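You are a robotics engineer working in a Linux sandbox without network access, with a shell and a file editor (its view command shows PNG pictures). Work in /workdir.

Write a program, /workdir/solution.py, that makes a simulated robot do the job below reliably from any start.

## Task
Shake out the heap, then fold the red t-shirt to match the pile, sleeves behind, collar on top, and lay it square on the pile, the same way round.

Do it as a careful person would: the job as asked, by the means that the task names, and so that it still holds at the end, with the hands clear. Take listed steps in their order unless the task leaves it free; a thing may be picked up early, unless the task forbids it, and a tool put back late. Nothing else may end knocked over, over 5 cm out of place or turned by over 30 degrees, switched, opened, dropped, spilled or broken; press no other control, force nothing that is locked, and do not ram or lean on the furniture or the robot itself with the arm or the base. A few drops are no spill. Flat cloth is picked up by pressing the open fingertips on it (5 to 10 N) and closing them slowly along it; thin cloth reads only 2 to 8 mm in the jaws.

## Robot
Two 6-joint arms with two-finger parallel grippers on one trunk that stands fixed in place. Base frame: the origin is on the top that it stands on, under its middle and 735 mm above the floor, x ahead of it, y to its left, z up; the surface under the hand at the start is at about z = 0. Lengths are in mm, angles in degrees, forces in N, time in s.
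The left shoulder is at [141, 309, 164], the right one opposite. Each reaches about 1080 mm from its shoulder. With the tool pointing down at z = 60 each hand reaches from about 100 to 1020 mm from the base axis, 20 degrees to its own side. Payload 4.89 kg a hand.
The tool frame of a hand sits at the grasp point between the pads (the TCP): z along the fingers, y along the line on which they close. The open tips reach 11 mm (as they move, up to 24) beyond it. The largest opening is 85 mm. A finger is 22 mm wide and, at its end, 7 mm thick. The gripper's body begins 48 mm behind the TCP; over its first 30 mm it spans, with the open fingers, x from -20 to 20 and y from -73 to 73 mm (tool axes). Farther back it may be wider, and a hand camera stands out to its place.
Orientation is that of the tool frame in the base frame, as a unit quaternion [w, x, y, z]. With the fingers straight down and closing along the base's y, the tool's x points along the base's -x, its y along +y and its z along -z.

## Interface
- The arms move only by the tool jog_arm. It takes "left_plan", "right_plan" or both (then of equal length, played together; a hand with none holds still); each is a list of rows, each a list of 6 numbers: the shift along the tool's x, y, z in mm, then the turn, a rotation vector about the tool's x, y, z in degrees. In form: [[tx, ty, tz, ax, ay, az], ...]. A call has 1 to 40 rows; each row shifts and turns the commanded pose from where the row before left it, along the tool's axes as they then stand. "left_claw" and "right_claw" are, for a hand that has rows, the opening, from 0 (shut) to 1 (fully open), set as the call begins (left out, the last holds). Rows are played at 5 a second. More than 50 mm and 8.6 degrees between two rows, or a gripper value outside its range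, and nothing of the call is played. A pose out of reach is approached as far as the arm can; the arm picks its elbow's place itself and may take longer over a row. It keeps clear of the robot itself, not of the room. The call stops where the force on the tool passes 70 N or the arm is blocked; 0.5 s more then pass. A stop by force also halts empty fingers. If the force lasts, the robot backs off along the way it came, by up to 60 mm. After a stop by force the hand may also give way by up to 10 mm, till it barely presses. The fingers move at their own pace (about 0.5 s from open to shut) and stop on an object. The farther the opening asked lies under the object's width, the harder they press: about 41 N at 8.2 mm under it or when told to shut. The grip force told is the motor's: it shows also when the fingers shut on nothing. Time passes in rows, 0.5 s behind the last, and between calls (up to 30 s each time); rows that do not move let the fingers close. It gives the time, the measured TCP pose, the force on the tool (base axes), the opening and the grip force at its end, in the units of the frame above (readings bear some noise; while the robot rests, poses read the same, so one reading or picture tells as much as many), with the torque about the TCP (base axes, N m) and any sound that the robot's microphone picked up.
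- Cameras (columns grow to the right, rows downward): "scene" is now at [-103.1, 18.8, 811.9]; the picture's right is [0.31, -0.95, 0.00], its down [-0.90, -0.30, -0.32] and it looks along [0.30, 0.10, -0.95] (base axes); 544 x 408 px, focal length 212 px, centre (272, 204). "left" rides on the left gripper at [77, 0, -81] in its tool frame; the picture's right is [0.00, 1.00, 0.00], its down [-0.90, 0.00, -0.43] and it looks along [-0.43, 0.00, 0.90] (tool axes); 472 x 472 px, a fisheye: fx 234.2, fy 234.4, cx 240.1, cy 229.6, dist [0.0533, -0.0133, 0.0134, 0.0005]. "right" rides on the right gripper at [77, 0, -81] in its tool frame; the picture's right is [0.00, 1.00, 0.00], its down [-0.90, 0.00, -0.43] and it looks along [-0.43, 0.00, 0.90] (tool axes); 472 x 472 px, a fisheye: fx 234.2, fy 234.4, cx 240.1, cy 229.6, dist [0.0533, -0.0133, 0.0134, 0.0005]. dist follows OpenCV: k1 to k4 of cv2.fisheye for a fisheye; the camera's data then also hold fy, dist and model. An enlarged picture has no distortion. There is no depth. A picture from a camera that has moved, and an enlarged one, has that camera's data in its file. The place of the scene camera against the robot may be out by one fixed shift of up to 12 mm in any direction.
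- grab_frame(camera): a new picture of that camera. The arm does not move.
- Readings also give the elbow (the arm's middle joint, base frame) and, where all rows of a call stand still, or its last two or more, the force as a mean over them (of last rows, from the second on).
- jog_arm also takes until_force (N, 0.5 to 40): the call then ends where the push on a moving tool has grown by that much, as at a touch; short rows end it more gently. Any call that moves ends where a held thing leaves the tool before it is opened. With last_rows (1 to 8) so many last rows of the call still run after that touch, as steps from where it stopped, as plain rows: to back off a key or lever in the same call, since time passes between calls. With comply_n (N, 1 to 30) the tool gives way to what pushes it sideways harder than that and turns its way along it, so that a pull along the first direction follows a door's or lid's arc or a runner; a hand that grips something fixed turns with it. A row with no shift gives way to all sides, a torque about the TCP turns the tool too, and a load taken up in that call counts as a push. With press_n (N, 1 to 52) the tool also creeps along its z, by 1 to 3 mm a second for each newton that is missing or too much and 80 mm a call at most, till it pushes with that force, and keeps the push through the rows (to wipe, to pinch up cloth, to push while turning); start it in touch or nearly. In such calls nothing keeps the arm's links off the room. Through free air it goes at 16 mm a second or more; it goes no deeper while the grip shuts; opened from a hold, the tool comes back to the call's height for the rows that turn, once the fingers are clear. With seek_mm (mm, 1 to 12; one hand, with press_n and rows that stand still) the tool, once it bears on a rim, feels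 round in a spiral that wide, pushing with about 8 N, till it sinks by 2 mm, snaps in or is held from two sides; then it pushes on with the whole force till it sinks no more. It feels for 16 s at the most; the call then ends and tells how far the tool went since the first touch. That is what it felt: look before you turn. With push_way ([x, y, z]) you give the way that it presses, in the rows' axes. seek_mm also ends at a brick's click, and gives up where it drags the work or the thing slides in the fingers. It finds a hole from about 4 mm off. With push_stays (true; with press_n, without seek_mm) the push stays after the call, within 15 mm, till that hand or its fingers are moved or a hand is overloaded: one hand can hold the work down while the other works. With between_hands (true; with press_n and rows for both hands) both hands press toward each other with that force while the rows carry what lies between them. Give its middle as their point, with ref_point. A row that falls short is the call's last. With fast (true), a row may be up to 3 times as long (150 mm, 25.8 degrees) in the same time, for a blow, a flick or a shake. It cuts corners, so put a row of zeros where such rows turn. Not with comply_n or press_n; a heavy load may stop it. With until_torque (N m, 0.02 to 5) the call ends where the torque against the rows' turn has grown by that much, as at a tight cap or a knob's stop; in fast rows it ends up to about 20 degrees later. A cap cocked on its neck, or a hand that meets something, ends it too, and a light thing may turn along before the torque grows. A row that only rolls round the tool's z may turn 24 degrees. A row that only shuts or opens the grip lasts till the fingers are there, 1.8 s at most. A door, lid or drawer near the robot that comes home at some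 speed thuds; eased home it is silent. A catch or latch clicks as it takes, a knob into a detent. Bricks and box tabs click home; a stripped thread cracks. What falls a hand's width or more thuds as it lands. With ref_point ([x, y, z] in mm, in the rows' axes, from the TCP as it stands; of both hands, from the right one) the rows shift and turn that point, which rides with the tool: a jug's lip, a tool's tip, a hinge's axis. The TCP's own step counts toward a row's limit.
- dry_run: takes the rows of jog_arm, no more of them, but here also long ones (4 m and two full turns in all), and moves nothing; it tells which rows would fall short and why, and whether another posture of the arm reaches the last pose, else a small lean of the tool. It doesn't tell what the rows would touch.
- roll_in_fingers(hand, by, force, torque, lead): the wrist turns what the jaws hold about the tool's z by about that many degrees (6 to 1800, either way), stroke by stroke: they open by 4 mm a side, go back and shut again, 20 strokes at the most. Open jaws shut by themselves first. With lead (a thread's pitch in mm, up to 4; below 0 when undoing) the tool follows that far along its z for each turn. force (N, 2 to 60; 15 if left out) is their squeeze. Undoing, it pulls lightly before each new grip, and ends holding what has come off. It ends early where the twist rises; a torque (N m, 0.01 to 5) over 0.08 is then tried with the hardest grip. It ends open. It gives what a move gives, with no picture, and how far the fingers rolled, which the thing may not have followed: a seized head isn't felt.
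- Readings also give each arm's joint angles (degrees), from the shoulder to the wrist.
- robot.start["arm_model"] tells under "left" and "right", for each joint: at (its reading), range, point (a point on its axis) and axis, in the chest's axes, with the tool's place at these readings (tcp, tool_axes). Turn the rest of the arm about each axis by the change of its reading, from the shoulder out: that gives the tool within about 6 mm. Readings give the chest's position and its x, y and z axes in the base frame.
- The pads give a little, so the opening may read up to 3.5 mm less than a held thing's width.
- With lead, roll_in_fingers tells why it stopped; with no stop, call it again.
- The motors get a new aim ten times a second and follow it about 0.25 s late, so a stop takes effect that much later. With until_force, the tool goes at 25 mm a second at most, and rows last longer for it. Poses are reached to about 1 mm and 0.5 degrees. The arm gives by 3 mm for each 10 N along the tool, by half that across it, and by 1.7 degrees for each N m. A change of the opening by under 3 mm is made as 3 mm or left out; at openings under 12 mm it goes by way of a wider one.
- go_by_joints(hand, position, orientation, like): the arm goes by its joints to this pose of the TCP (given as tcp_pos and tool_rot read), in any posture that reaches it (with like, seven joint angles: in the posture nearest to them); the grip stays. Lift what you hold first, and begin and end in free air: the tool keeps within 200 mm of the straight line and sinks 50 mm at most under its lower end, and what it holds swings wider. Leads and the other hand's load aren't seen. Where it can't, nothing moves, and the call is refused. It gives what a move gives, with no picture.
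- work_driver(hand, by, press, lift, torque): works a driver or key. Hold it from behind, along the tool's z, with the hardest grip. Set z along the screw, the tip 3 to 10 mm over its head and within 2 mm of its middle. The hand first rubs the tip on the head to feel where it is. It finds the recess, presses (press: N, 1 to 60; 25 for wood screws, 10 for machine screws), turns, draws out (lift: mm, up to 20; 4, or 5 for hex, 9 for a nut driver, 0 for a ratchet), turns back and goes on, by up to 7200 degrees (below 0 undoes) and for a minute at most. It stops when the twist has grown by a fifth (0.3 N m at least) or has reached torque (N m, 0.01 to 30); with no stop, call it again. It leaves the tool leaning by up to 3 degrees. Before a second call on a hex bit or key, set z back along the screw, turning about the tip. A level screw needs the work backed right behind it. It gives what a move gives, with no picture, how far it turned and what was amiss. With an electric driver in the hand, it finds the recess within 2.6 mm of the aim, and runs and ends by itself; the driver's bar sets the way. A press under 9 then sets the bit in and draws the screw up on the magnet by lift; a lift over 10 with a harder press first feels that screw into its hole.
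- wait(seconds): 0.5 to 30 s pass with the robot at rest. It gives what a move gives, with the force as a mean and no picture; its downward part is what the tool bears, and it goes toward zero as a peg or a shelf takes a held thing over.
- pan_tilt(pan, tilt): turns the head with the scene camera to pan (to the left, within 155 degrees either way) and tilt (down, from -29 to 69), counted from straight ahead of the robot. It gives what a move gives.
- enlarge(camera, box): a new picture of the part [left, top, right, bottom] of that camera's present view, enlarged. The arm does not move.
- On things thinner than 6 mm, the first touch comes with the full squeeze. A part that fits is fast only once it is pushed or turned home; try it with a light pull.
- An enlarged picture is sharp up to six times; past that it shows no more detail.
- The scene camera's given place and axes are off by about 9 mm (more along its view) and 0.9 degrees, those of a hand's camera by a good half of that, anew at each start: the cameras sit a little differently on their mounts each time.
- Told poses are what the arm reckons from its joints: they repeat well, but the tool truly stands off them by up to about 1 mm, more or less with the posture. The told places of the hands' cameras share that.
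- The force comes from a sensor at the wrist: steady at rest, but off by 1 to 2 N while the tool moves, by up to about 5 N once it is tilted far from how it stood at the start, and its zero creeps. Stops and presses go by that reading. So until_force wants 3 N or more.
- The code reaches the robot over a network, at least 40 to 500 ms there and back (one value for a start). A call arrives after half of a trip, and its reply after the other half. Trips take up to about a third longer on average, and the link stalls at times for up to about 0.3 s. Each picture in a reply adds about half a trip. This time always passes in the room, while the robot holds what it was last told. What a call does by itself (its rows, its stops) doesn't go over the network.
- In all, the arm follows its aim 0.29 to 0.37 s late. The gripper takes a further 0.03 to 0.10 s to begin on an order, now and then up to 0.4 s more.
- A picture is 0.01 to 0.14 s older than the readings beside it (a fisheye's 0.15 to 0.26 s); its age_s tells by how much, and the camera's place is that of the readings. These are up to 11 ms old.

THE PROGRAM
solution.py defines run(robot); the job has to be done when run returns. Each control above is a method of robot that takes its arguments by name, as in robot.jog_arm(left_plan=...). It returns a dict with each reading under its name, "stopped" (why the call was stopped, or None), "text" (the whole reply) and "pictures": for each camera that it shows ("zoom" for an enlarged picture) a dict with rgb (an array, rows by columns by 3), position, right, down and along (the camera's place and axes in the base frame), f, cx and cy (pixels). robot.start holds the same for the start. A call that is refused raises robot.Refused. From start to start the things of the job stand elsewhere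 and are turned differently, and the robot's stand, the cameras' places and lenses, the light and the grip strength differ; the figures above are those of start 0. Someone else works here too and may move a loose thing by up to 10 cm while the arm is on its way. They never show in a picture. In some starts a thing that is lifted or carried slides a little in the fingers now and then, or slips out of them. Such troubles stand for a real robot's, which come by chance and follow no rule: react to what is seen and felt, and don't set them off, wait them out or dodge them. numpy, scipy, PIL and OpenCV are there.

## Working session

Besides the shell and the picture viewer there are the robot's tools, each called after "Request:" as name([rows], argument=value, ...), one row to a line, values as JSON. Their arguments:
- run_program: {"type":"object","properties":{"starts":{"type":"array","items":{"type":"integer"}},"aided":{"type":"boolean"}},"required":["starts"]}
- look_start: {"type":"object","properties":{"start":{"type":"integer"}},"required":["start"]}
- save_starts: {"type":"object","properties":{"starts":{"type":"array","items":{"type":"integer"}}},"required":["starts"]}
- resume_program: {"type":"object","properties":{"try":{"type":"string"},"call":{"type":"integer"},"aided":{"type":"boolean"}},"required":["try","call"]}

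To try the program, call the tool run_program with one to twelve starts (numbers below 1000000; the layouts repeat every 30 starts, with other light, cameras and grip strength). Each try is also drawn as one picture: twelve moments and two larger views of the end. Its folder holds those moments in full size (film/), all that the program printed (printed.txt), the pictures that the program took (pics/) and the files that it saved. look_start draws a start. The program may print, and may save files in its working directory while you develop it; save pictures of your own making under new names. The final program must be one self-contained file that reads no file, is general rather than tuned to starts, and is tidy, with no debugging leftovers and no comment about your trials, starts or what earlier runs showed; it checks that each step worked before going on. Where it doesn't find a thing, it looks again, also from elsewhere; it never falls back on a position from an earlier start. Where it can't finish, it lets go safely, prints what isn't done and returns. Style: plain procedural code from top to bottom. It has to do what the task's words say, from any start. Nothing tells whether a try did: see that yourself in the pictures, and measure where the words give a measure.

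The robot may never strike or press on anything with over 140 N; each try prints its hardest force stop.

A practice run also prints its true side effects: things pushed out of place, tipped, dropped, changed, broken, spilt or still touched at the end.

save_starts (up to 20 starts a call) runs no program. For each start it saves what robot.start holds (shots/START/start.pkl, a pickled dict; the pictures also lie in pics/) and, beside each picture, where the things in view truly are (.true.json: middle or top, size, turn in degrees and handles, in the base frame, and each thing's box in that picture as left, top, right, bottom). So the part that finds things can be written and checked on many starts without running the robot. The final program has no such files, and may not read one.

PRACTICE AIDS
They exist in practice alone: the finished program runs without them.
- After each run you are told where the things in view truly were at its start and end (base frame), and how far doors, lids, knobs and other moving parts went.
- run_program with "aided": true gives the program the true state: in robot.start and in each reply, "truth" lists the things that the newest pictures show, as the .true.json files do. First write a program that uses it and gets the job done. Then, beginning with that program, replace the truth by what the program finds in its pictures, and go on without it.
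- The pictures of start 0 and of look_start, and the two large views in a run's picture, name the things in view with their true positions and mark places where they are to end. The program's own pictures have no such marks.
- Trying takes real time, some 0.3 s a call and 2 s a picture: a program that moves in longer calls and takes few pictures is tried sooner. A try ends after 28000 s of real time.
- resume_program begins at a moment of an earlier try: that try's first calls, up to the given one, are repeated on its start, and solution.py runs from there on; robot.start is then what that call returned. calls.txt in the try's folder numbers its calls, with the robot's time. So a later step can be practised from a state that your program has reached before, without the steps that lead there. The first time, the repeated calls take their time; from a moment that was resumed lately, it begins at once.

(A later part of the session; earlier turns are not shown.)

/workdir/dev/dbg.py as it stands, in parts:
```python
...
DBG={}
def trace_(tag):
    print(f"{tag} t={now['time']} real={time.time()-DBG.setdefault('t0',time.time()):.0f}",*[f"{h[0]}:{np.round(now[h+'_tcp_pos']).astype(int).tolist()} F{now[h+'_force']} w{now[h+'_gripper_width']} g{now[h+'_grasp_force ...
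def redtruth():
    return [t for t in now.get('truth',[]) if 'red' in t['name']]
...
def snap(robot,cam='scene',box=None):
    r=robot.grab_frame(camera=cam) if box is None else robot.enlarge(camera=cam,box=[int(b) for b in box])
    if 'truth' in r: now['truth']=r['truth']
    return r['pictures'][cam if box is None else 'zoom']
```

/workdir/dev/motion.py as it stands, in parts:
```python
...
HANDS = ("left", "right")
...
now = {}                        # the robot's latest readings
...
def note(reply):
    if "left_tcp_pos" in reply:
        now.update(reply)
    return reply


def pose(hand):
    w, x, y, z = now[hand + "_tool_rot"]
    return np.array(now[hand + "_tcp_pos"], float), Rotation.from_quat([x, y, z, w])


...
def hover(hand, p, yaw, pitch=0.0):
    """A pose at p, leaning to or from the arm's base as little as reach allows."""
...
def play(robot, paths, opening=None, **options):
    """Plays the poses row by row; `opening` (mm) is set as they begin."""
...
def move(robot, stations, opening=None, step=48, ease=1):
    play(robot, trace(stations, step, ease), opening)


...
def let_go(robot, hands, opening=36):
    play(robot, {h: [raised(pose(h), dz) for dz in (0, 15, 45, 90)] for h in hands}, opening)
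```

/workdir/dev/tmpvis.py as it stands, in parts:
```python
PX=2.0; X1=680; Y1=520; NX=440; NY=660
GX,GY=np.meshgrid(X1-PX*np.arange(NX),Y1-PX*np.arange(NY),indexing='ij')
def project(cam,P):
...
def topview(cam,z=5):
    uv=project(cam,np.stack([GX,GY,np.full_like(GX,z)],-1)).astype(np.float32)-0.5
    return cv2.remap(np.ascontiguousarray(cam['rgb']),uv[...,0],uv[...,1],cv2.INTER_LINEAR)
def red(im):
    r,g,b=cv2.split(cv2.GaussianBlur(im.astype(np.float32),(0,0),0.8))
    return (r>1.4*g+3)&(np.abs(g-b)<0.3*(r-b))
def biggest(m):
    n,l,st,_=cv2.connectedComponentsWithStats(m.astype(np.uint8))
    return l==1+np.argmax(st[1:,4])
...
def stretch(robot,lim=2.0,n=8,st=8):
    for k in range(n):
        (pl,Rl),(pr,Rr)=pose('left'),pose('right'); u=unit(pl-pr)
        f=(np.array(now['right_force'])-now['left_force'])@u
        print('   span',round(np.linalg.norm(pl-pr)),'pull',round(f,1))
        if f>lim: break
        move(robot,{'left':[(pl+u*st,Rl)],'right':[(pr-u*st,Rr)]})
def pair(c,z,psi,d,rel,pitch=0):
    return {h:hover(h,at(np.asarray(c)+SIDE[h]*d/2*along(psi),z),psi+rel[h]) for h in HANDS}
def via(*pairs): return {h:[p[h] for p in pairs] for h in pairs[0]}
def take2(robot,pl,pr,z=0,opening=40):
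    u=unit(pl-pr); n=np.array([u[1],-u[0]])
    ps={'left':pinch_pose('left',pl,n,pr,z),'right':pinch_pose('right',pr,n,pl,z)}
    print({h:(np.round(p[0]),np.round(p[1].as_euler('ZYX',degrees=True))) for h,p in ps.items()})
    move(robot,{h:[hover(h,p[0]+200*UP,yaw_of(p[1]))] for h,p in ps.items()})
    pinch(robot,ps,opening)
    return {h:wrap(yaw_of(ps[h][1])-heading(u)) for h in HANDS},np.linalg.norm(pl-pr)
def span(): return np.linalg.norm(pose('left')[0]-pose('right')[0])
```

View /tmp/t.png

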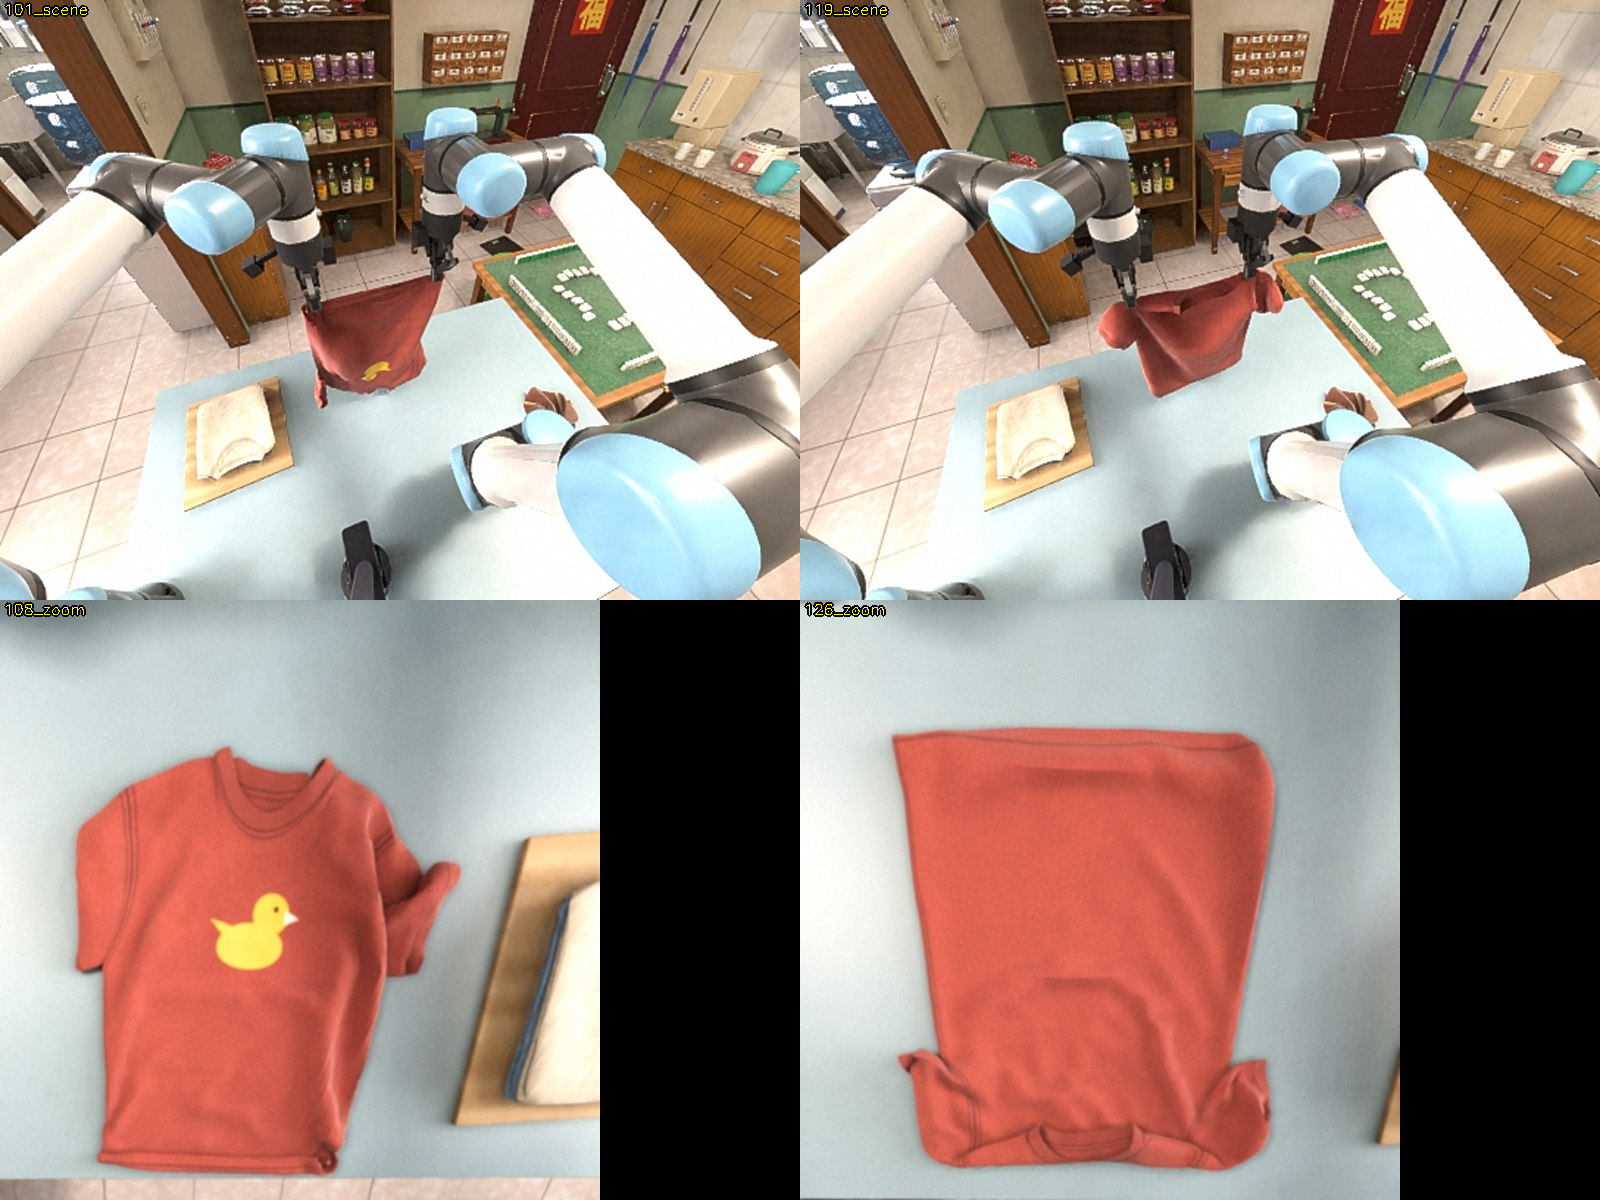

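```bash
cd /workdir; ls; ls dev runs; cat dev/motion.py
```

```text
dev
pics
runs
shots
solution.py
start0
dev:
dbg.py
e1.py
e2.py
e3.py
e4.py
e5.py
geo.py
kin.py
lib0.py
lib1.py
lib2.py
mont.py
motion.py
tmpvis.py

runs:
002_start1
004_start0
005_start0
006_start0
007_start0
007_start1
007_start2
007_start3
008_start3
009_start3
010_start3
011_start0
012_start3
import numpy as np
import cv2
from scipy.optimize import least_squares
from scipy.spatial.transform import Rotation

HANDS = ("left", "right")
SIDE = {"left": 1, "right": -1}
ARM_BASE = {"left": np.array([60.0, 420.0]), "right": np.array([60.0, -420.0])}
TIP = 23.0                      # from the TCP to the ends of the nearly shut fingers
UP = np.array([0.0, 0.0, 1.0])
now = {}                        # the robot's latest readings


class Trouble(Exception):
    """A step did not work out."""


# ---------------------------------------------------------------- small geometry

def unit(v):
    v = np.asarray(v, float)
    return v / (np.linalg.norm(v) + 1e-9)


def heading(v):
    return np.degrees(np.arctan2(v[1], v[0]))


def along(angle):
    return np.array([np.cos(np.radians(angle)), np.sin(np.radians(angle))])


def wrap(angle):
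    return (angle + 180) % 360 - 180


def at(xy, z):
    return np.array([xy[0], xy[1], z], float)


# ---------------------------------------------------------------- arms

def note(reply):
    if "left_tcp_pos" in reply:
        now.update(reply)
    return reply


def pose(hand):
    w, x, y, z = now[hand + "_tool_rot"]
    return np.array(now[hand + "_tcp_pos"], float), Rotation.from_quat([x, y, z, w])


def down(yaw, pitch=0.0):
    """Fingers down, closing across `yaw`, their tips swung toward `yaw` by `pitch`."""
    return Rotation.from_euler("ZY", [yaw, 180 - pitch], degrees=True)


def yaw_of(rot):
    return heading(rot.apply([0, 1, 0])) - 90


def comfortable(hand, p, rot):
    """Whether the arm takes this pose well within its limits and with its elbow over the table."""
    fingers = rot.apply(UP)
    wrist = p - 242 * fingers - at(ARM_BASE[hand], 164)
    radius = np.hypot(*wrist[:2])
    if radius < 175:
        return False
    ahead = at(along(heading(wrist) + SIDE[hand] * np.degrees(np.arcsin(134 / radius))), 0)
    link = unit(np.cross(fingers, np.cross(UP, ahead)))
    out, up = (wrist - 100 * link) @ ahead, (wrist - 100 * link)[2]
    span = np.hypot(out, up)
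    if not 170 < span < 785:
        return False
    rise = np.arctan2(up, out) + np.arccos((425 ** 2 + span ** 2 - 392 ** 2) / (850 * span))
    elbow_x = ARM_BASE[hand][0] + 425 * np.cos(rise) * ahead[0]
    roll = np.degrees(np.arccos(np.clip(-rot.apply([1, 0, 0]) @ link, -1, 1)))
    return roll < 160 and elbow_x > (-70 if hand == "left" else -220)


def hover(hand, p, yaw, pitch=0.0):
    """A pose at p, leaning to or from the arm's base as little as reach allows."""
    p = np.asarray(p, float)
    axis = np.cross(at(unit(p[:2] - ARM_BASE[hand]), 0), UP)
    for lean in sorted(range(-70, 71, 5), key=abs):
        rot = Rotation.from_rotvec(axis * np.radians(lean)) * down(yaw, pitch)
        if comfortable(hand, p, rot):
            return p, rot
    raise Trouble(f"the {hand} hand cannot reach {np.round(p)}")


def as_rows(start, poses):
    rows = []
    for (p0, r0), (p1, r1) in zip([start] + poses, poses):
        rows.append([*map(float, r0.inv().apply(p1 - p0)), *map(float, (r0.inv() * r1).as_rotvec(degrees=True))])
    return rows


def trace(stations, step, ease, start=None):
    """Row-sized poses through each hand's stations, in step with each other.

    A running mean over `ease` rows rounds the path; over one swing of the hanging shirt (5 rows) it keeps it still.
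    """
    paths = {h: [start[h] if start else pose(h)] for h in stations}
    for k in range(max(map(len, stations.values()))):
        legs = {h: (paths[h][-1], s[min(k, len(s) - 1)]) for h, s in stations.items()}
        turns = {h: (a[1].inv() * b[1]).as_rotvec() for h, (a, b) in legs.items()}
        count = max(max(np.linalg.norm(b[0] - a[0]) / step, np.degrees(np.linalg.norm(turns[h])) / 8.2)
                    for h, (a, b) in legs.items())
        count = max(1, int(np.ceil(count)))
        for h, (a, b) in legs.items():
            paths[h] += [(a[0] + (b[0] - a[0]) * t, a[1] * Rotation.from_rotvec(turns[h] * t))
                         for t in np.arange(1, count + 1) / count]
    for h, path in paths.items():
        path = path[:1] * (ease - 1) + path[1:] + path[-1:] * (ease - 1)
        windows = [path[i:i + ease] for i in range(len(path) - ease + 1)]
        paths[h] = [(np.mean([p for p, _ in w], 0), Rotation.concatenate([r for _, r in w]).mean()) for w in windows]
    return paths


def play(robot, paths, opening=None, **options):
    """Plays the poses row by row; `opening` (mm) is set as they begin."""
    rows = {h: as_rows(pose(h), path) for h, path in paths.items()}
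    for first in range(0, max(map(len, rows.values())), 40):
        call = {h + "_plan": r[first:first + 40] for h, r in rows.items()}
        if opening is not None:
            call.update({h + "_claw": opening / 85 for h in rows})
        reply = note(robot.jog_arm(**call, **options))
        if reply["stopped"]:
            raise Trouble(reply["stopped"])


def move(robot, stations, opening=None, step=48, ease=1):
    play(robot, trace(stations, step, ease), opening)


def in_reach(robot, stations):
    """Asks the robot whether it can pass through these stations without meeting itself."""
    count = max(map(len, stations.values()))
    plans = {h + "_plan": as_rows(pose(h), s + s[-1:] * (count - len(s))) for h, s in stations.items()}
    try:
        return "fall short" not in robot.dry_run(**plans)["text"]
    except robot.Refused:
        return False


def pinch_pose(hand, xy, closing, other=None, z=0.0, slack=60):
    """The pose that sets both fingertips down round xy, closing as nearly along `closing` as reach allows.

    The hand's camera is kept away from the point `other`, where the other hand works.
    """
    options = []
    for yaw in (heading(closing) + 90, heading(closing) - 90):
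        for off in range(-slack, slack + 1, 15):
            for pitch in range(-40, 41, 5):
                cost = abs(pitch) + 0.8 * abs(off) + 0.02 * abs(wrap(yaw + off - heading(xy - ARM_BASE[hand])))
                if other is not None and np.linalg.norm(other - xy) < 260:
                    cost += 200 * max(0, -along(yaw + off) @ unit(other - xy) - 0.3)
                options.append((cost, yaw + off, pitch))
    for cost, yaw, pitch in sorted(options):
        rot = down(yaw, pitch)
        p = at(xy, z + 11 * abs(np.sin(np.radians(pitch)))) - TIP * rot.apply(UP)
        if comfortable(hand, p, rot) and comfortable(hand, p + 90 * UP, rot):
            return p, rot
    raise Trouble(f"the {hand} hand cannot pinch at {np.round(xy)}")


def raised(hand_pose, by):
    return hand_pose[0] + by * UP, hand_pose[1]


def holds(hand):
    return now[hand + "_gripper_width"] > 1.2


def pinch(robot, poses, opening=40):
    """Presses the open fingertips on the cloth and shuts them along it."""
    move(robot, {h: [raised(p, 90), raised(p, 25)] for h, p in poses.items()}, opening)
    move(robot, {h: [p] for h, p in poses.items()}, step=13)
    trace_("touch")
    play(robot, {h: [pose(h)] for h in poses}, opening=0)
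    trace_("shut")
    if not all(map(holds, poses)):
        raise Trouble("the fingers shut on nothing")


def let_go(robot, hands, opening=36):
    play(robot, {h: [raised(pose(h), dz) for dz in (0, 15, 45, 90)] for h in hands}, opening)
```

```bash
cd /workdir; cat dev/dbg.py dev/tmpvis.py dev/e5.py; cat dev/mont.py; cat dev/geo.py
```

```text
import time
DBG={}
def trace_(tag):
    print(f"{tag} t={now['time']} real={time.time()-DBG.setdefault('t0',time.time()):.0f}",*[f"{h[0]}:{np.round(now[h+'_tcp_pos']).astype(int).tolist()} F{now[h+'_force']} w{now[h+'_gripper_width']} g{now[h+'_grasp_force']}" for h in HANDS])
def redtruth():
    return [t for t in now.get('truth',[]) if 'red' in t['name']]
def tr():
    t=redtruth()[0]; return np.array(t['own_corners']+[t['neck']],float)
def snap(robot,cam='scene',box=None):
    r=robot.grab_frame(camera=cam) if box is None else robot.enlarge(camera=cam,box=[int(b) for b in box])
    if 'truth' in r: now['truth']=r['truth']
    return r['pictures'][cam if box is None else 'zoom']
PX=2.0; X1=680; Y1=520; NX=440; NY=660
GX,GY=np.meshgrid(X1-PX*np.arange(NX),Y1-PX*np.arange(NY),indexing='ij')
def project(cam,P):
    P=np.asarray(P,float)-np.asarray(cam['position'])
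    x=P@np.asarray(cam['right']);y=P@np.asarray(cam['down']);z=P@np.asarray(cam['along'])
    if cam.get('model')=='fisheye':
        r=np.hypot(x,y)+1e-9; th=np.arctan2(r,z); k=cam['dist']
        td=th*(1+k[0]*th**2+k[1]*th**4+k[2]*th**6+k[3]*th**8)
        return np.stack([cam['cx']+cam['f']*td*x/r, cam['cy']+cam.get('fy',cam['f'])*td*y/r],-1)
    z=np.maximum(z,1e-3)
    return np.stack([cam['cx']+cam['f']*x/z, cam['cy']+cam['f']*y/z],-1)
def topview(cam,z=5):
    uv=project(cam,np.stack([GX,GY,np.full_like(GX,z)],-1)).astype(np.float32)-0.5
    return cv2.remap(np.ascontiguousarray(cam['rgb']),uv[...,0],uv[...,1],cv2.INTER_LINEAR)
def red(im):
    r,g,b=cv2.split(cv2.GaussianBlur(im.astype(np.float32),(0,0),0.8))
    return (r>1.4*g+3)&(np.abs(g-b)<0.3*(r-b))
def biggest(m):
    n,l,st,_=cv2.connectedComponentsWithStats(m.astype(np.uint8))
    return l==1+np.argmax(st[1:,4])
def hlook(robot,tag='',zoom=True):
    move(robot,{'left':[hover('left',(540,200,380),-40)],'right':[hover('right',(480,-230,400),0)]})
    cam=snap(robot,'right')
    top=topview(cam,3); m=biggest(red(top)&(GX<660)&(GY>-740))
    DBG['n']=DBG.get('n',0)+1
    o=top[:,:,::-1].copy()
    for p,nm in zip(tr(),['h','h','s','s','n']):
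        c=(int((Y1-p[1])/PX),int((X1-p[0])/PX)); cv2.circle(o,c,3,(0,255,255),1); cv2.putText(o,nm,c,0,0.5,(0,255,255),1)
    cv2.imwrite(f'top{DBG["n"]:02d}{tag}.png',o)
    print('look',tag,'t',now['time'],'area',m.sum()*PX*PX/100,{k:v for k,v in redtruth()[0].items() if k not in('name','box')})
    P=np.c_[GX[m],GY[m]]
    if zoom:
        uv=project(cam,np.c_[P,0*P[:,0]]); c=(uv.min(0)+uv.max(0))/2; r=(uv.max(0)-uv.min(0)).max()/2+15
        snap(robot,'right',np.r_[c-r,c+r].clip(0,472))
    return P
def stretch(robot,lim=2.0,n=8,st=8):
    for k in range(n):
        (pl,Rl),(pr,Rr)=pose('left'),pose('right'); u=unit(pl-pr)
        f=(np.array(now['right_force'])-now['left_force'])@u
        print('   span',round(np.linalg.norm(pl-pr)),'pull',round(f,1))
        if f>lim: break
        move(robot,{'left':[(pl+u*st,Rl)],'right':[(pr-u*st,Rr)]})
def pair(c,z,psi,d,rel,pitch=0):
    return {h:hover(h,at(np.asarray(c)+SIDE[h]*d/2*along(psi),z),psi+rel[h]) for h in HANDS}
def via(*pairs): return {h:[p[h] for p in pairs] for h in pairs[0]}
def take2(robot,pl,pr,z=0,opening=40):
    u=unit(pl-pr); n=np.array([u[1],-u[0]])
    ps={'left':pinch_pose('left',pl,n,pr,z),'right':pinch_pose('right',pr,n,pl,z)}
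    print({h:(np.round(p[0]),np.round(p[1].as_euler('ZYX',degrees=True))) for h,p in ps.items()})
    move(robot,{h:[hover(h,p[0]+200*UP,yaw_of(p[1]))] for h,p in ps.items()})
    pinch(robot,ps,opening)
    return {h:wrap(yaw_of(ps[h][1])-heading(u)) for h in HANDS},np.linalg.norm(pl-pr)
def span(): return np.linalg.norm(pose('left')[0]-pose('right')[0])
def hanglay(robot,rel,d,yc,x0,x1,L):
    move(robot,via(pair((380,yc),440,90,d-5,rel)),opening=0,ease=5); trace_('up')
    stretch(robot,1.5,st=6); d=span(); snap(robot); print(redtruth())
    move(robot,via(pair((x0,yc),L+25,90,d,rel)),ease=5)
    move(robot,via(pair((x1-50,yc),75,90,d,rel),pair((x1,yc),30,90,d,rel)),ease=5)
    let_go(robot,HANDS)
def run(robot):
    note(robot.start)
    P=hlook(robot,'a',False)
    rel,d=take2(robot,np.array([312,-62.]),np.array([247,-298.]),z=-1)
    hanglay(robot,rel,d,-160,190,590,390)
    P=hlook(robot,'hem'); T=tr()
    hm=T[:2,:2].mean(0); a=unit(T[4,:2]-hm); b=np.array([a[1],-a[0]])
    pts=[]
    for s in (1,-1):
        Q=P[np.abs((P-hm)@b-s*120)<6]; q=Q[np.argmax(Q@a)]; pts.append(q-a*18)
    pts.sort(key=lambda q:-q[1])
    rel,d=take2(robot,*pts,z=0)
    hanglay(robot,rel,d,-190,200,560,370)
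    P=hlook(robot,'sh')
import sys,glob,cv2,numpy as np,os
def mont(files,out='/tmp/t.png',cols=3,w=544,h=472):
    ims=[]
    for f in files:
        a=cv2.imread(f); s=min(w/a.shape[1],h/a.shape[0]); a=cv2.resize(a,None,fx=s,fy=s,interpolation=cv2.INTER_AREA if s<1 else cv2.INTER_CUBIC)
        b=np.zeros((h,w,3),np.uint8); b[:a.shape[0],:a.shape[1]]=a[:h,:w]
        cv2.putText(b,os.path.basename(f)[:-4],(3,14),0,0.5,(0,0,0),3);cv2.putText(b,os.path.basename(f)[:-4],(3,14),0,0.5,(0,255,255),1); ims.append(b)
    cols=min(cols,len(ims))
    while len(ims)%cols: ims.append(np.zeros_like(ims[0]))
    cv2.imwrite(out,np.vstack([np.hstack(ims[i:i+cols]) for i in range(0,len(ims),cols)]))
if __name__=='__main__':
    import argparse
    p=argparse.ArgumentParser(); p.add_argument('files',nargs='+'); p.add_argument('-c',type=int,default=3); p.add_argument('-w',type=int,default=544); p.add_argument('-H',type=int,default=408); p.add_argument('-o',default='/tmp/t.png')
    a=p.parse_args(); mont([f for f in a.files if '/000_' not in f],a.o,a.c,a.w,a.H)
import numpy as np, cv2, json, pickle
def project(cam,P):
    P=np.asarray(P,float)-np.asarray(cam['position'])
    x=P@np.asarray(cam['right']);y=P@np.asarray(cam['down']);z=P@np.asarray(cam['along'])
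    if cam.get('model')=='fisheye':
        r=np.hypot(x,y)+1e-9; th=np.arctan2(r,z); k=cam['dist']
        td=th*(1+k[0]*th**2+k[1]*th**4+k[2]*th**6+k[3]*th**8)
        return np.stack([cam['cx']+cam['f']*td*x/r, cam['cy']+cam.get('fy',cam['f'])*td*y/r],-1)
    z=np.maximum(z,1e-3)
    return np.stack([cam['cx']+cam['f']*x/z, cam['cy']+cam['f']*y/z],-1)
def topview(cam,x0=-300,x1=700,y0=-900,y1=600,s=1.0,z=0,grid=True):
    xs=np.arange(x1,x0,-s); ys=np.arange(y1,y0,-s)
    X,Y=np.meshgrid(xs,ys,indexing='ij')
    uv=project(cam,np.stack([X,Y,np.full_like(X,z,dtype=float)],-1)).astype(np.float32)-0.5
    im=cv2.remap(np.ascontiguousarray(cam['rgb'][:,:,::-1]),uv[...,0],uv[...,1],cv2.INTER_CUBIC)
    if grid:
        for x in range(int(np.ceil(x0/100))*100,int(x1),100):
            r=int((x1-x)/s); cv2.putText(im,str(x),(0,r),0,0.4,(0,255,255),1)
            for y in range(int(np.ceil(y0/100))*100,int(y1),100):
                c=int((y1-y)/s); cv2.drawMarker(im,(c,r),(0,255,255),cv2.MARKER_CROSS,6,1)
        for y in range(int(np.ceil(y0/100))*100,int(y1),100):
            c=int((y1-y)/s); cv2.putText(im,str(y),(c-10,10),0,0.4,(0,255,255),1)
    return im
def load(path):
    cam=json.load(open(path[:-4]+'.json')); cam['rgb']=cv2.imread(path)[:,:,::-1].copy(); return cam
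```

View /workdir/start0/pics/000_scene.png

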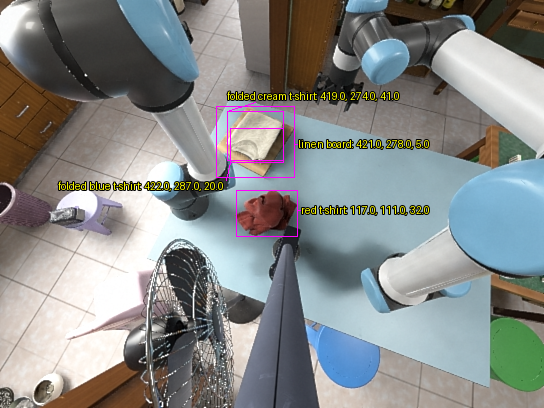

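```bash
cd /workdir; ls runs/012_start3 runs/012_start3/pics runs/012_start3/film; cat runs/012_start3/calls.txt | tail -50; cat runs/012_start3/printed.txt; cat shots/0/pics/000_scene.true.json 2>/dev/null || ls shots/0 shots/0/pics
```

```text
runs/012_start3:
calls.txt
film
film.png
pics
printed.txt
solution.py
top01a.png
top02hem.png
top03sh.png

runs/012_start3/film:
00_105s.png
01_111s.png
02_118s.png
03_126s.png
04_135s.png
05_143s.png
06_158s.png
07_167s.png
08_176s.png
09_179s.png
10_190s.png
11_190s.png

runs/012_start3/pics:
092_right.json
092_right.png
101_scene.json
101_scene.png
107_right.json
107_right.png
108_zoom.json
108_zoom.png
119_scene.json
119_scene.png
125_right.json
125_right.png
126_zoom.json
126_zoom.png
49 98.4 s jog_arm
50 98.5 s grab_frame
51 102.8 s jog_arm
52 103.8 s jog_arm
53 105.1 s jog_arm
54 107.8 s jog_arm
55 108.8 s pan_tilt
56 111.0 s jog_arm
57 114.1 s jog_arm
58 115.3 s jog_arm
59 117.5 s jog_arm
60 121.0 s jog_arm
61 122.0 s jog_arm
62 122.9 s jog_arm
63 123.0 s grab_frame
64 125.7 s jog_arm
65 129.6 s jog_arm
66 132.1 s jog_arm
67 134.9 s jog_arm
68 136.2 s jog_arm
69 136.3 s grab_frame
70 139.3 s jog_arm
71 141.0 s jog_arm
72 142.6 s jog_arm
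73 144.7 s jog_arm
74 148.2 s jog_arm
75 149.0 s jog_arm
76 149.9 s jog_arm
77 150.0 s grab_frame
78 152.5 s jog_arm
79 156.5 s jog_arm
80 158.4 s jog_arm
81 161.3 s jog_arm
82 161.3 s grab_frame
83 161.5 s enlarge
84 164.4 s jog_arm
85 166.1 s jog_arm
86 167.2 s jog_arm
87 172.8 s jog_arm
88 176.3 s jog_arm
89 177.4 s jog_arm
90 178.2 s jog_arm
91 179.1 s jog_arm
92 179.2 s grab_frame
93 181.5 s jog_arm
94 185.3 s jog_arm
95 187.0 s jog_arm
96 189.9 s jog_arm
97 189.9 s grab_frame
98 190.1 s enlarge
look a t 136.2 area 1055.72 {'centre': [469.0, -194.0, 8.0], 'corners': [[230.0, -314.0, 2.0], [559.0, -356.0, 10.0], [598.0, -37.0, 8.0], [292.0, -48.0, 9.0]], 'top_z': 35.0, 'own_corners': [[230.0, -314.0, 2.0], [321.0, -44.0, 7.0], [523.0, -11.0, 5.0], [489.0, -316.0, 16.0]], 'lies_open': 0.73, 'neck': [583.0, -192.0, 33.0]}
{'left': (array([312., -62.,  22.]), array([ 75.,   0., 180.])), 'right': (array([ 249., -292.,   24.]), array([-105.,  -15., -180.]))}
touch t=142.6 real=-0 l:[312, -62, 24] F[-0.2, 0.9, 6.7] w40.5 g0.7 r:[250, -292, 26] F[-1.8, 0.4, 6.8] w39.5 g0.9
shut t=144.7 real=13 l:[313, -62, 26] F[2.2, 0.9, 9.5] w5.1 g13.8 r:[251, -292, 28] F[0.0, -1.7, 12.1] w3.6 g21.9
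up t=148.2 real=39 l:[383, -43, 436] F[-0.4, -0.3, -1.2] w5.1 g13.2 r:[382, -278, 434] F[-0.3, 0.3, -0.7] w3.2 g21.5
   span 235 pull 0.6
   span 246 pull 1.0
   span 259 pull 2.6
[{'name': 'red t-shirt', 'centre': [387.0, -138.0, 214.0], 'corners': [[338.0, 21.0, 108.0], [381.0, -311.0, 414.0], [464.0, -262.0, 87.0], [424.0, 20.0, 73.0]], 'top_z': 427.0, 'own_corners': [[379.0, -308.0, 406.0], [383.0, -15.0, 421.0], [348.0, 19.0, 99.0], [451.0, -263.0, 77.0]], 'lies_open': 0.14, 'neck': [383.0, -129.0, 26.0]}]
look hem t 161.3 area 1129.88 {'centre': [404.0, -138.0, 7.0], 'corners': [[261.0, -299.0, 17.0], [590.0, -306.0, 10.0], [602.0, -8.0, 21.0], [287.0, 55.0, 10.0]], 'top_z': 31.0, 'own_corners': [[579.0, -306.0, 10.0], [598.0, -16.0, 17.0], [286.0, 45.0, 9.0], [315.0, -274.0, 1.0]], 'lies_open': 0.79, 'neck': [221.0, -122.0, 7.0]}
{'left': (array([278., -12.,  23.]), array([ 82.,   0., 180.])), 'right': (array([ 246., -238.,   24.]), array([ -98.,   -5., -180.]))}
touch t=167.2 real=115 l:[278, -13, 25] F[-0.8, 0.3, 2.8] w40.5 g0.2 r:[247, -237, 25] F[-1.4, -0.1, 3.4] w40.5 g0.0
shut t=172.8 real=164 l:[278, -13, 26] F[0.5, 0.2, 5.3] w4.8 g5.6 r:[248, -237, 26] F[0.0, 0.7, 8.6] w4.0 g21.6
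up t=176.3 real=191 l:[379, -78, 437] F[-0.3, 0.0, -0.7] w4.4 g4.8 r:[380, -303, 436] F[-0.2, 0.2, -0.5] w4.0 g22.4
   span 224 pull 0.2
   span 237 pull 0.9
   span 247 pull 0.5
   span 260 pull 1.9
[{'name': 'red t-shirt', 'centre': [383.0, -200.0, 268.0], 'corners': [[367.0, 5.0, 329.0], [339.0, -400.0, 332.0], [374.0, -393.0, 304.0], [399.0, 17.0, 345.0]], 'top_z': 431.0, 'own_corners': [[409.0, -353.0, 49.0], [383.0, -69.0, 61.0], [402.0, 11.0, 357.0], [334.0, -392.0, 344.0]], 'lies_open': 0.16, 'neck': [353.0, -201.0, 400.0]}]
look sh t 189.9 area 1178.96 {'centre': [423.0, -200.0, 7.0], 'corners': [[213.0, -71.0, 10.0], [211.0, -364.0, 4.0], [556.0, -374.0, 14.0], [548.0, 2.0, 15.0]], 'top_z': 44.0, 'own_corners': [[211.0, -364.0, 4.0], [229.0, -81.0, 3.0], [519.0, -1.0, 1.0], [501.0, -347.0, 1.0]], 'lies_open': 0.8, 'neck': [531.0, -196.0, 12.0]}
{"time_s": 0.0, "things": [{"name": "red t-shirt", "centre": [117.0, 111.0, 32.0], "corners": [[19.0, 155.0, 2.0], [188.0, 11.0, 4.0], [218.0, 60.0, 4.0], [69.0, 228.0, 8.0]], "top_z": 111.0, "own_corners": [[196.0, 115.0, 1.0], [124.0, 106.0, 1.0], [68.0, 209.0, 1.0], [172.0, 34.0, 1.0]], "lies_open": 0.21, "neck": [33.0, 133.0, 5.0], "box": [236, 190, 297, 236]}, {"name": "folded cream t-shirt", "centre": [419.0, 274.0, 41.0], "size": [189.0, 229.0, 21.0], "yaw": 81.0, "tilt": 0, "foot_top_z": [31.0, 52.0], "box": [227, 111, 283, 160]}, {"name": "folded blue t-shirt", "centre": [422.0, 287.0, 20.0], "size": [189.0, 229.0, 21.0], "yaw": 78.0, "tilt": 0, "foot_top_z": [8.0, 32.0], "box": [230, 128, 283, 162]}, {"name": "linen board", "centre": [421.0, 278.0, 5.0], "size": [250.0, 280.0, 10.0], "yaw": 79.0, "tilt": 0, "foot_top_z": [0.0, 10.0], "box": [216, 106, 294, 177]}]}
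```

```bash
cd /workdir; python3 dev/mont.py runs/012_start3/pics/108_zoom.png runs/012_start3/pics/119_scene.png runs/012_start3/pics/126_zoom.png runs/012_start3/pics/125_right.png -c 2 -w 600 -H 500; ls runs/012_start3/film
```

```text
00_105s.png
01_111s.png
02_118s.png
03_126s.png
04_135s.png
05_143s.png
06_158s.png
07_167s.png
08_176s.png
09_179s.png
10_190s.png
11_190s.png
```

View /tmp/t.png

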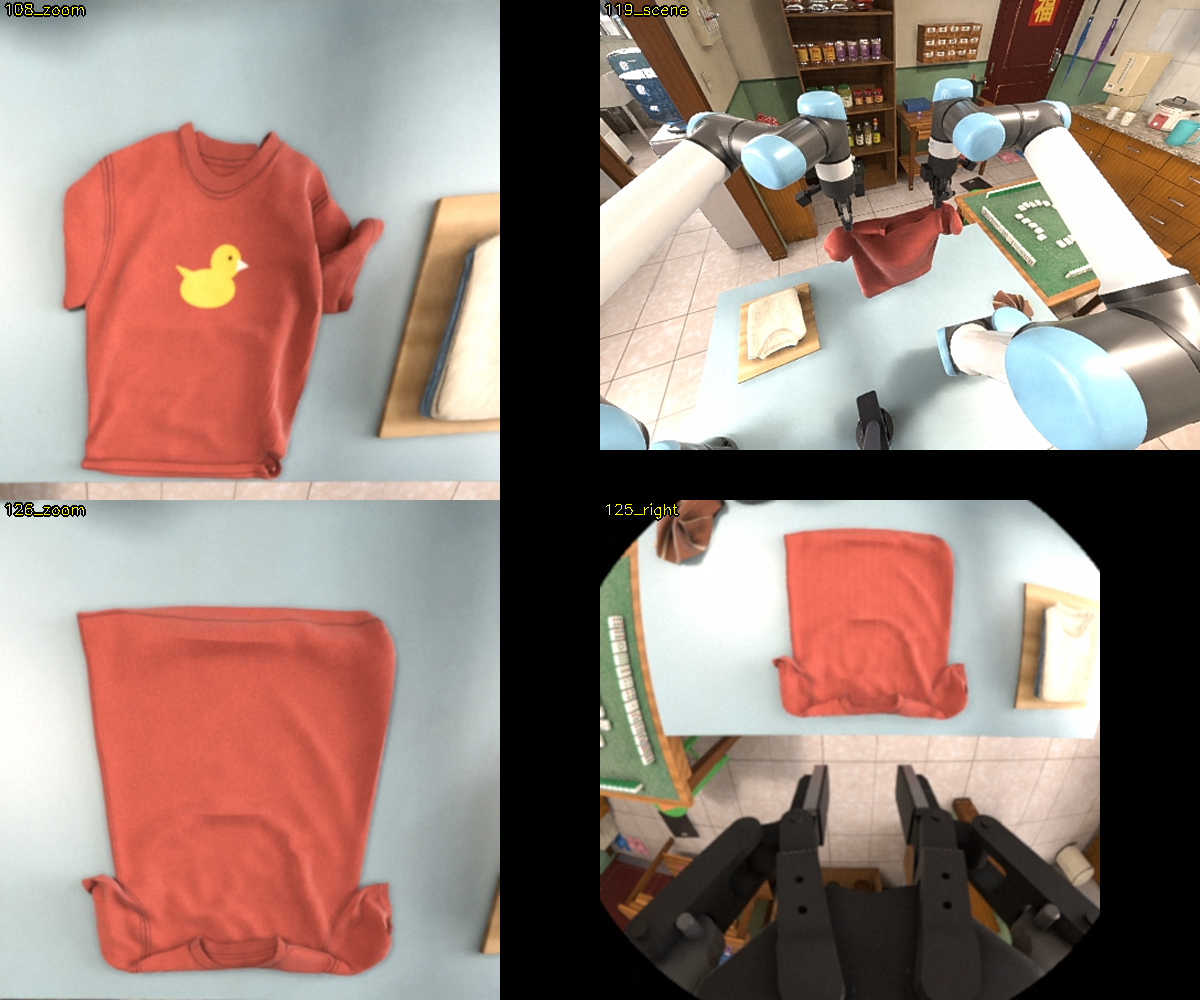

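```bash
cd /workdir; cat > dev/tmpvis2.py <<'EOF'

def tiles(robot,cam,P,n=2,hand='right',z=4,px=0.7):
    uv=project(cam,np.c_[P,0*P[:,0]]); c=(uv.min(0)+uv.max(0))/2; r=(uv.max(0)-uv.min(0)).max()/2+10
    x1,y1=P.max(0)+25; x0,y0=P.min(0)-25
    X,Y=np.meshgrid(np.arange(x1,x0,-px),np.arange(y1,y0,-px),indexing='ij'); G=np.stack([X,Y,0*X+z],-1)
    acc=np.zeros(X.shape+(3,),np.float32); W=np.zeros(X.shape,np.float32)+1e-6
    for i in range(n):
        for j in range(n):
            m=c-r+(np.array([i,j])+.5)*2*r/n; h=r/n+8
            m=m.clip(h,471-h)
            zc=snap(robot,hand,np.r_[m-h,m+h]); q=project(zc,G).astype(np.float32)-0.5
            w=np.clip(np.minimum(q,471-q).min(-1),0,30)
            acc+=cv2.remap(np.ascontiguousarray(zc['rgb']),q[...,0],q[...,1],cv2.INTER_LINEAR)*w[...,None]; W+=w
    im=(acc/W[...,None]).astype(np.uint8)[:,:,::-1].copy()
    for x in range(100,700,50):
        for y in range(-600,500,50):
            cv2.drawMarker(im,(int((y1-y)/px),int((x1-x)/px)),(0,255,255) if x%100==0 and y%100==0 else (255,255,255),cv2.MARKER_CROSS,5,1)
            if x%100==0 and y%100==0: cv2.putText(im,f'{x},{y}',(int((y1-y)/px)+3,int((x1-x)/px)-3),0,0.33,(0,0,0),1)
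    return im
def look2(robot,tag,n=2,where=(480,-200,400)):
    move(robot,{'left':[hover('left',(540,230,380),-40)],'right':[hover('right',where,0)]})
    cam=snap(robot,'right')
    top=topview(cam,3); m=biggest(red(top)&(GX<660)&(GY>-740)); P=np.c_[GX[m],GY[m]]
    DBG['n']=DBG.get('n',0)+1
    print('look',tag,'t',now['time'],'area',m.sum()*PX*PX/100,{k:v for k,v in redtruth()[0].items() if k not in('name','box')})
    cv2.imwrite(f'hi{DBG["n"]:02d}{tag}.png',tiles(robot,cam,P,n))
    return P
def shake(robot,hands,amp=40,n=2,axis=(0,0,1)):
    a=np.array(axis,float)*amp
    play(robot,{h:[(pose(h)[0]+a*k,pose(h)[1]) for k in [1,-1]*n+[0,0]] for h in hands},fast=True)
EOF
cat > dev/e6.py <<'EOF'

def run(robot):
    note(robot.start)
    rel,d=take2(robot,np.array([232,-80.]),np.array([226,-346.]),z=-1)
    print(rel,d)
    move(robot,via(pair((430,-190),470,90,d-5,rel)),opening=0,ease=5); trace_('up')
    stretch(robot,1.5,st=6); d=span()
    shake(robot,HANDS); trace_('shaken'); snap(robot); print(redtruth())
    move(robot,via(pair((600,-170),430,90,d,rel)),ease=5); snap(robot); print(redtruth())
    move(robot,via(pair((260,-170),75,90,d,rel),pair((205,-170),28,90,d,rel)),ease=5); trace_('laid')
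    let_go(robot,HANDS)
    look2(robot,'hem')
EOF
cat dev/motion.py dev/dbg.py dev/tmpvis.py dev/tmpvis2.py dev/e6.py > solution.py
```

```text
(no output)
```

Request:
resume_program(try="runs/012_start3", call=98, aided=true)

```text
start 3: the program ran to its end; ended at 217 s after 18 calls; force stops 0; side effects: none; picture: runs/013_start3/film.png
truly, at the start (base frame, mm): red t-shirt middle [123.0, 129.0, 32.0], its own corners (two of the hem, then the upper outer ends) [[44.0, 125.0, 1.0], [116.0, 134.0, 1.0], [172.0, 31.0, 1.0], [68.0, 206.0, 1.0]], the middle of its top edge [207.0, 107.0, 5.0], 21% lying open; folded cream t-shirt middle [396.0, 247.0, 41.0], turned 95.0 degrees; folded blue t-shirt middle [394.0, 253.0, 20.0], turned 92.0 degrees; linen board middle [397.0, 252.0, 5.0], turned 94.0 degrees
truly, at the end (base frame, mm): red t-shirt middle [389.0, -157.0, 5.0], its own corners (two of the hem, then the upper outer ends) [[184.0, -326.0, 2.0], [195.0, -40.0, 12.0], [483.0, 5.0, 1.0], [480.0, -319.0, 1.0]], the middle of its top edge [581.0, -151.0, 3.0], 88% lying open; folded cream t-shirt middle [396.0, 247.0, 41.0], turned 95.0 degrees; folded blue t-shirt middle [394.0, 253.0, 20.0], turned 92.0 degrees; linen board middle [397.0, 252.0, 5.0], turned 94.0 degrees
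{'left': (array([232., -80.,  22.]), array([  89.,    0., -180.])), 'right': (array([ 226., -333.,   24.]), array([ -91.,  -35., -180.]))}
touch t=196.2 real=-0 l:[232, -81, 24] F[-0.5, 0.0, 3.6] w40.5 g0.1 r:[227, -333, 26] F[-3.5, -1.3, 6.2] w40.5 g0.5
shut t=198.4 real=23 l:[233, -81, 26] F[1.8, -1.5, 8.7] w5.5 g15.4 r:[228, -332, 28] F[-1.3, -0.1, 11.9] w3.6 g21.7
{'left': np.float64(-180.0), 'right': np.float64(0.0)} 266.0676605677586
up t=202.1 real=56 l:[432, -63, 465] F[-0.1, 0.2, -0.7] w5.5 g14.8 r:[431, -324, 465] F[-0.8, 0.7, 0.0] w3.6 g21.9
   span 261 pull 0.5
   span 273 pull 2.1
shaken t=204.8 real=75 l:[432, -56, 466] F[-0.2, -0.4, 0.2] w5.5 g15.7 r:[430, -329, 465] F[-0.1, 1.1, -0.3] w3.6 g22.0
[{'name': 'red t-shirt', 'centre': [436.0, -174.0, 258.0], 'corners': [[440.0, 22.0, 129.0], [413.0, -341.0, 144.0], [469.0, -338.0, 129.0], [453.0, 22.0, 128.0]], 'top_z': 465.0, 'own_corners': [[426.0, -341.0, 427.0], [433.0, -56.0, 451.0], [423.0, -10.0, 131.0], [422.0, -343.0, 134.0]], 'lies_open': 0.11, 'neck': [443.0, -166.0, 69.0]}]
[{'name': 'red t-shirt', 'centre': [604.0, -151.0, 223.0], 'corners': [[605.0, 43.0, 93.0], [584.0, -317.0, 109.0], [640.0, -315.0, 94.0], [618.0, 44.0, 92.0]], 'top_z': 429.0, 'own_corners': [[596.0, -318.0, 392.0], [600.0, -33.0, 415.0], [588.0, 12.0, 96.0], [593.0, -319.0, 99.0]], 'lies_open': 0.11, 'neck': [613.0, -144.0, 34.0]}]
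laid t=211.6 real=132 l:[205, -36, 28] F[0.5, -0.5, 0.8] w5.5 g15.8 r:[206, -307, 29] F[-1.3, 1.4, 2.5] w3.6 g22.3
look hem t 216.3 area 1285.4 {'centre': [389.0, -157.0, 5.0], 'corners': [[197.0, -11.0, 19.0], [184.0, -326.0, 2.0], [526.0, -342.0, 7.0], [528.0, 27.0, 5.0]], 'top_z': 30.0, 'own_corners': [[184.0, -326.0, 2.0], [195.0, -40.0, 12.0], [483.0, 5.0, 1.0], [480.0, -319.0, 1.0]], 'lies_open': 0.88, 'neck': [581.0, -151.0, 3.0]}
```

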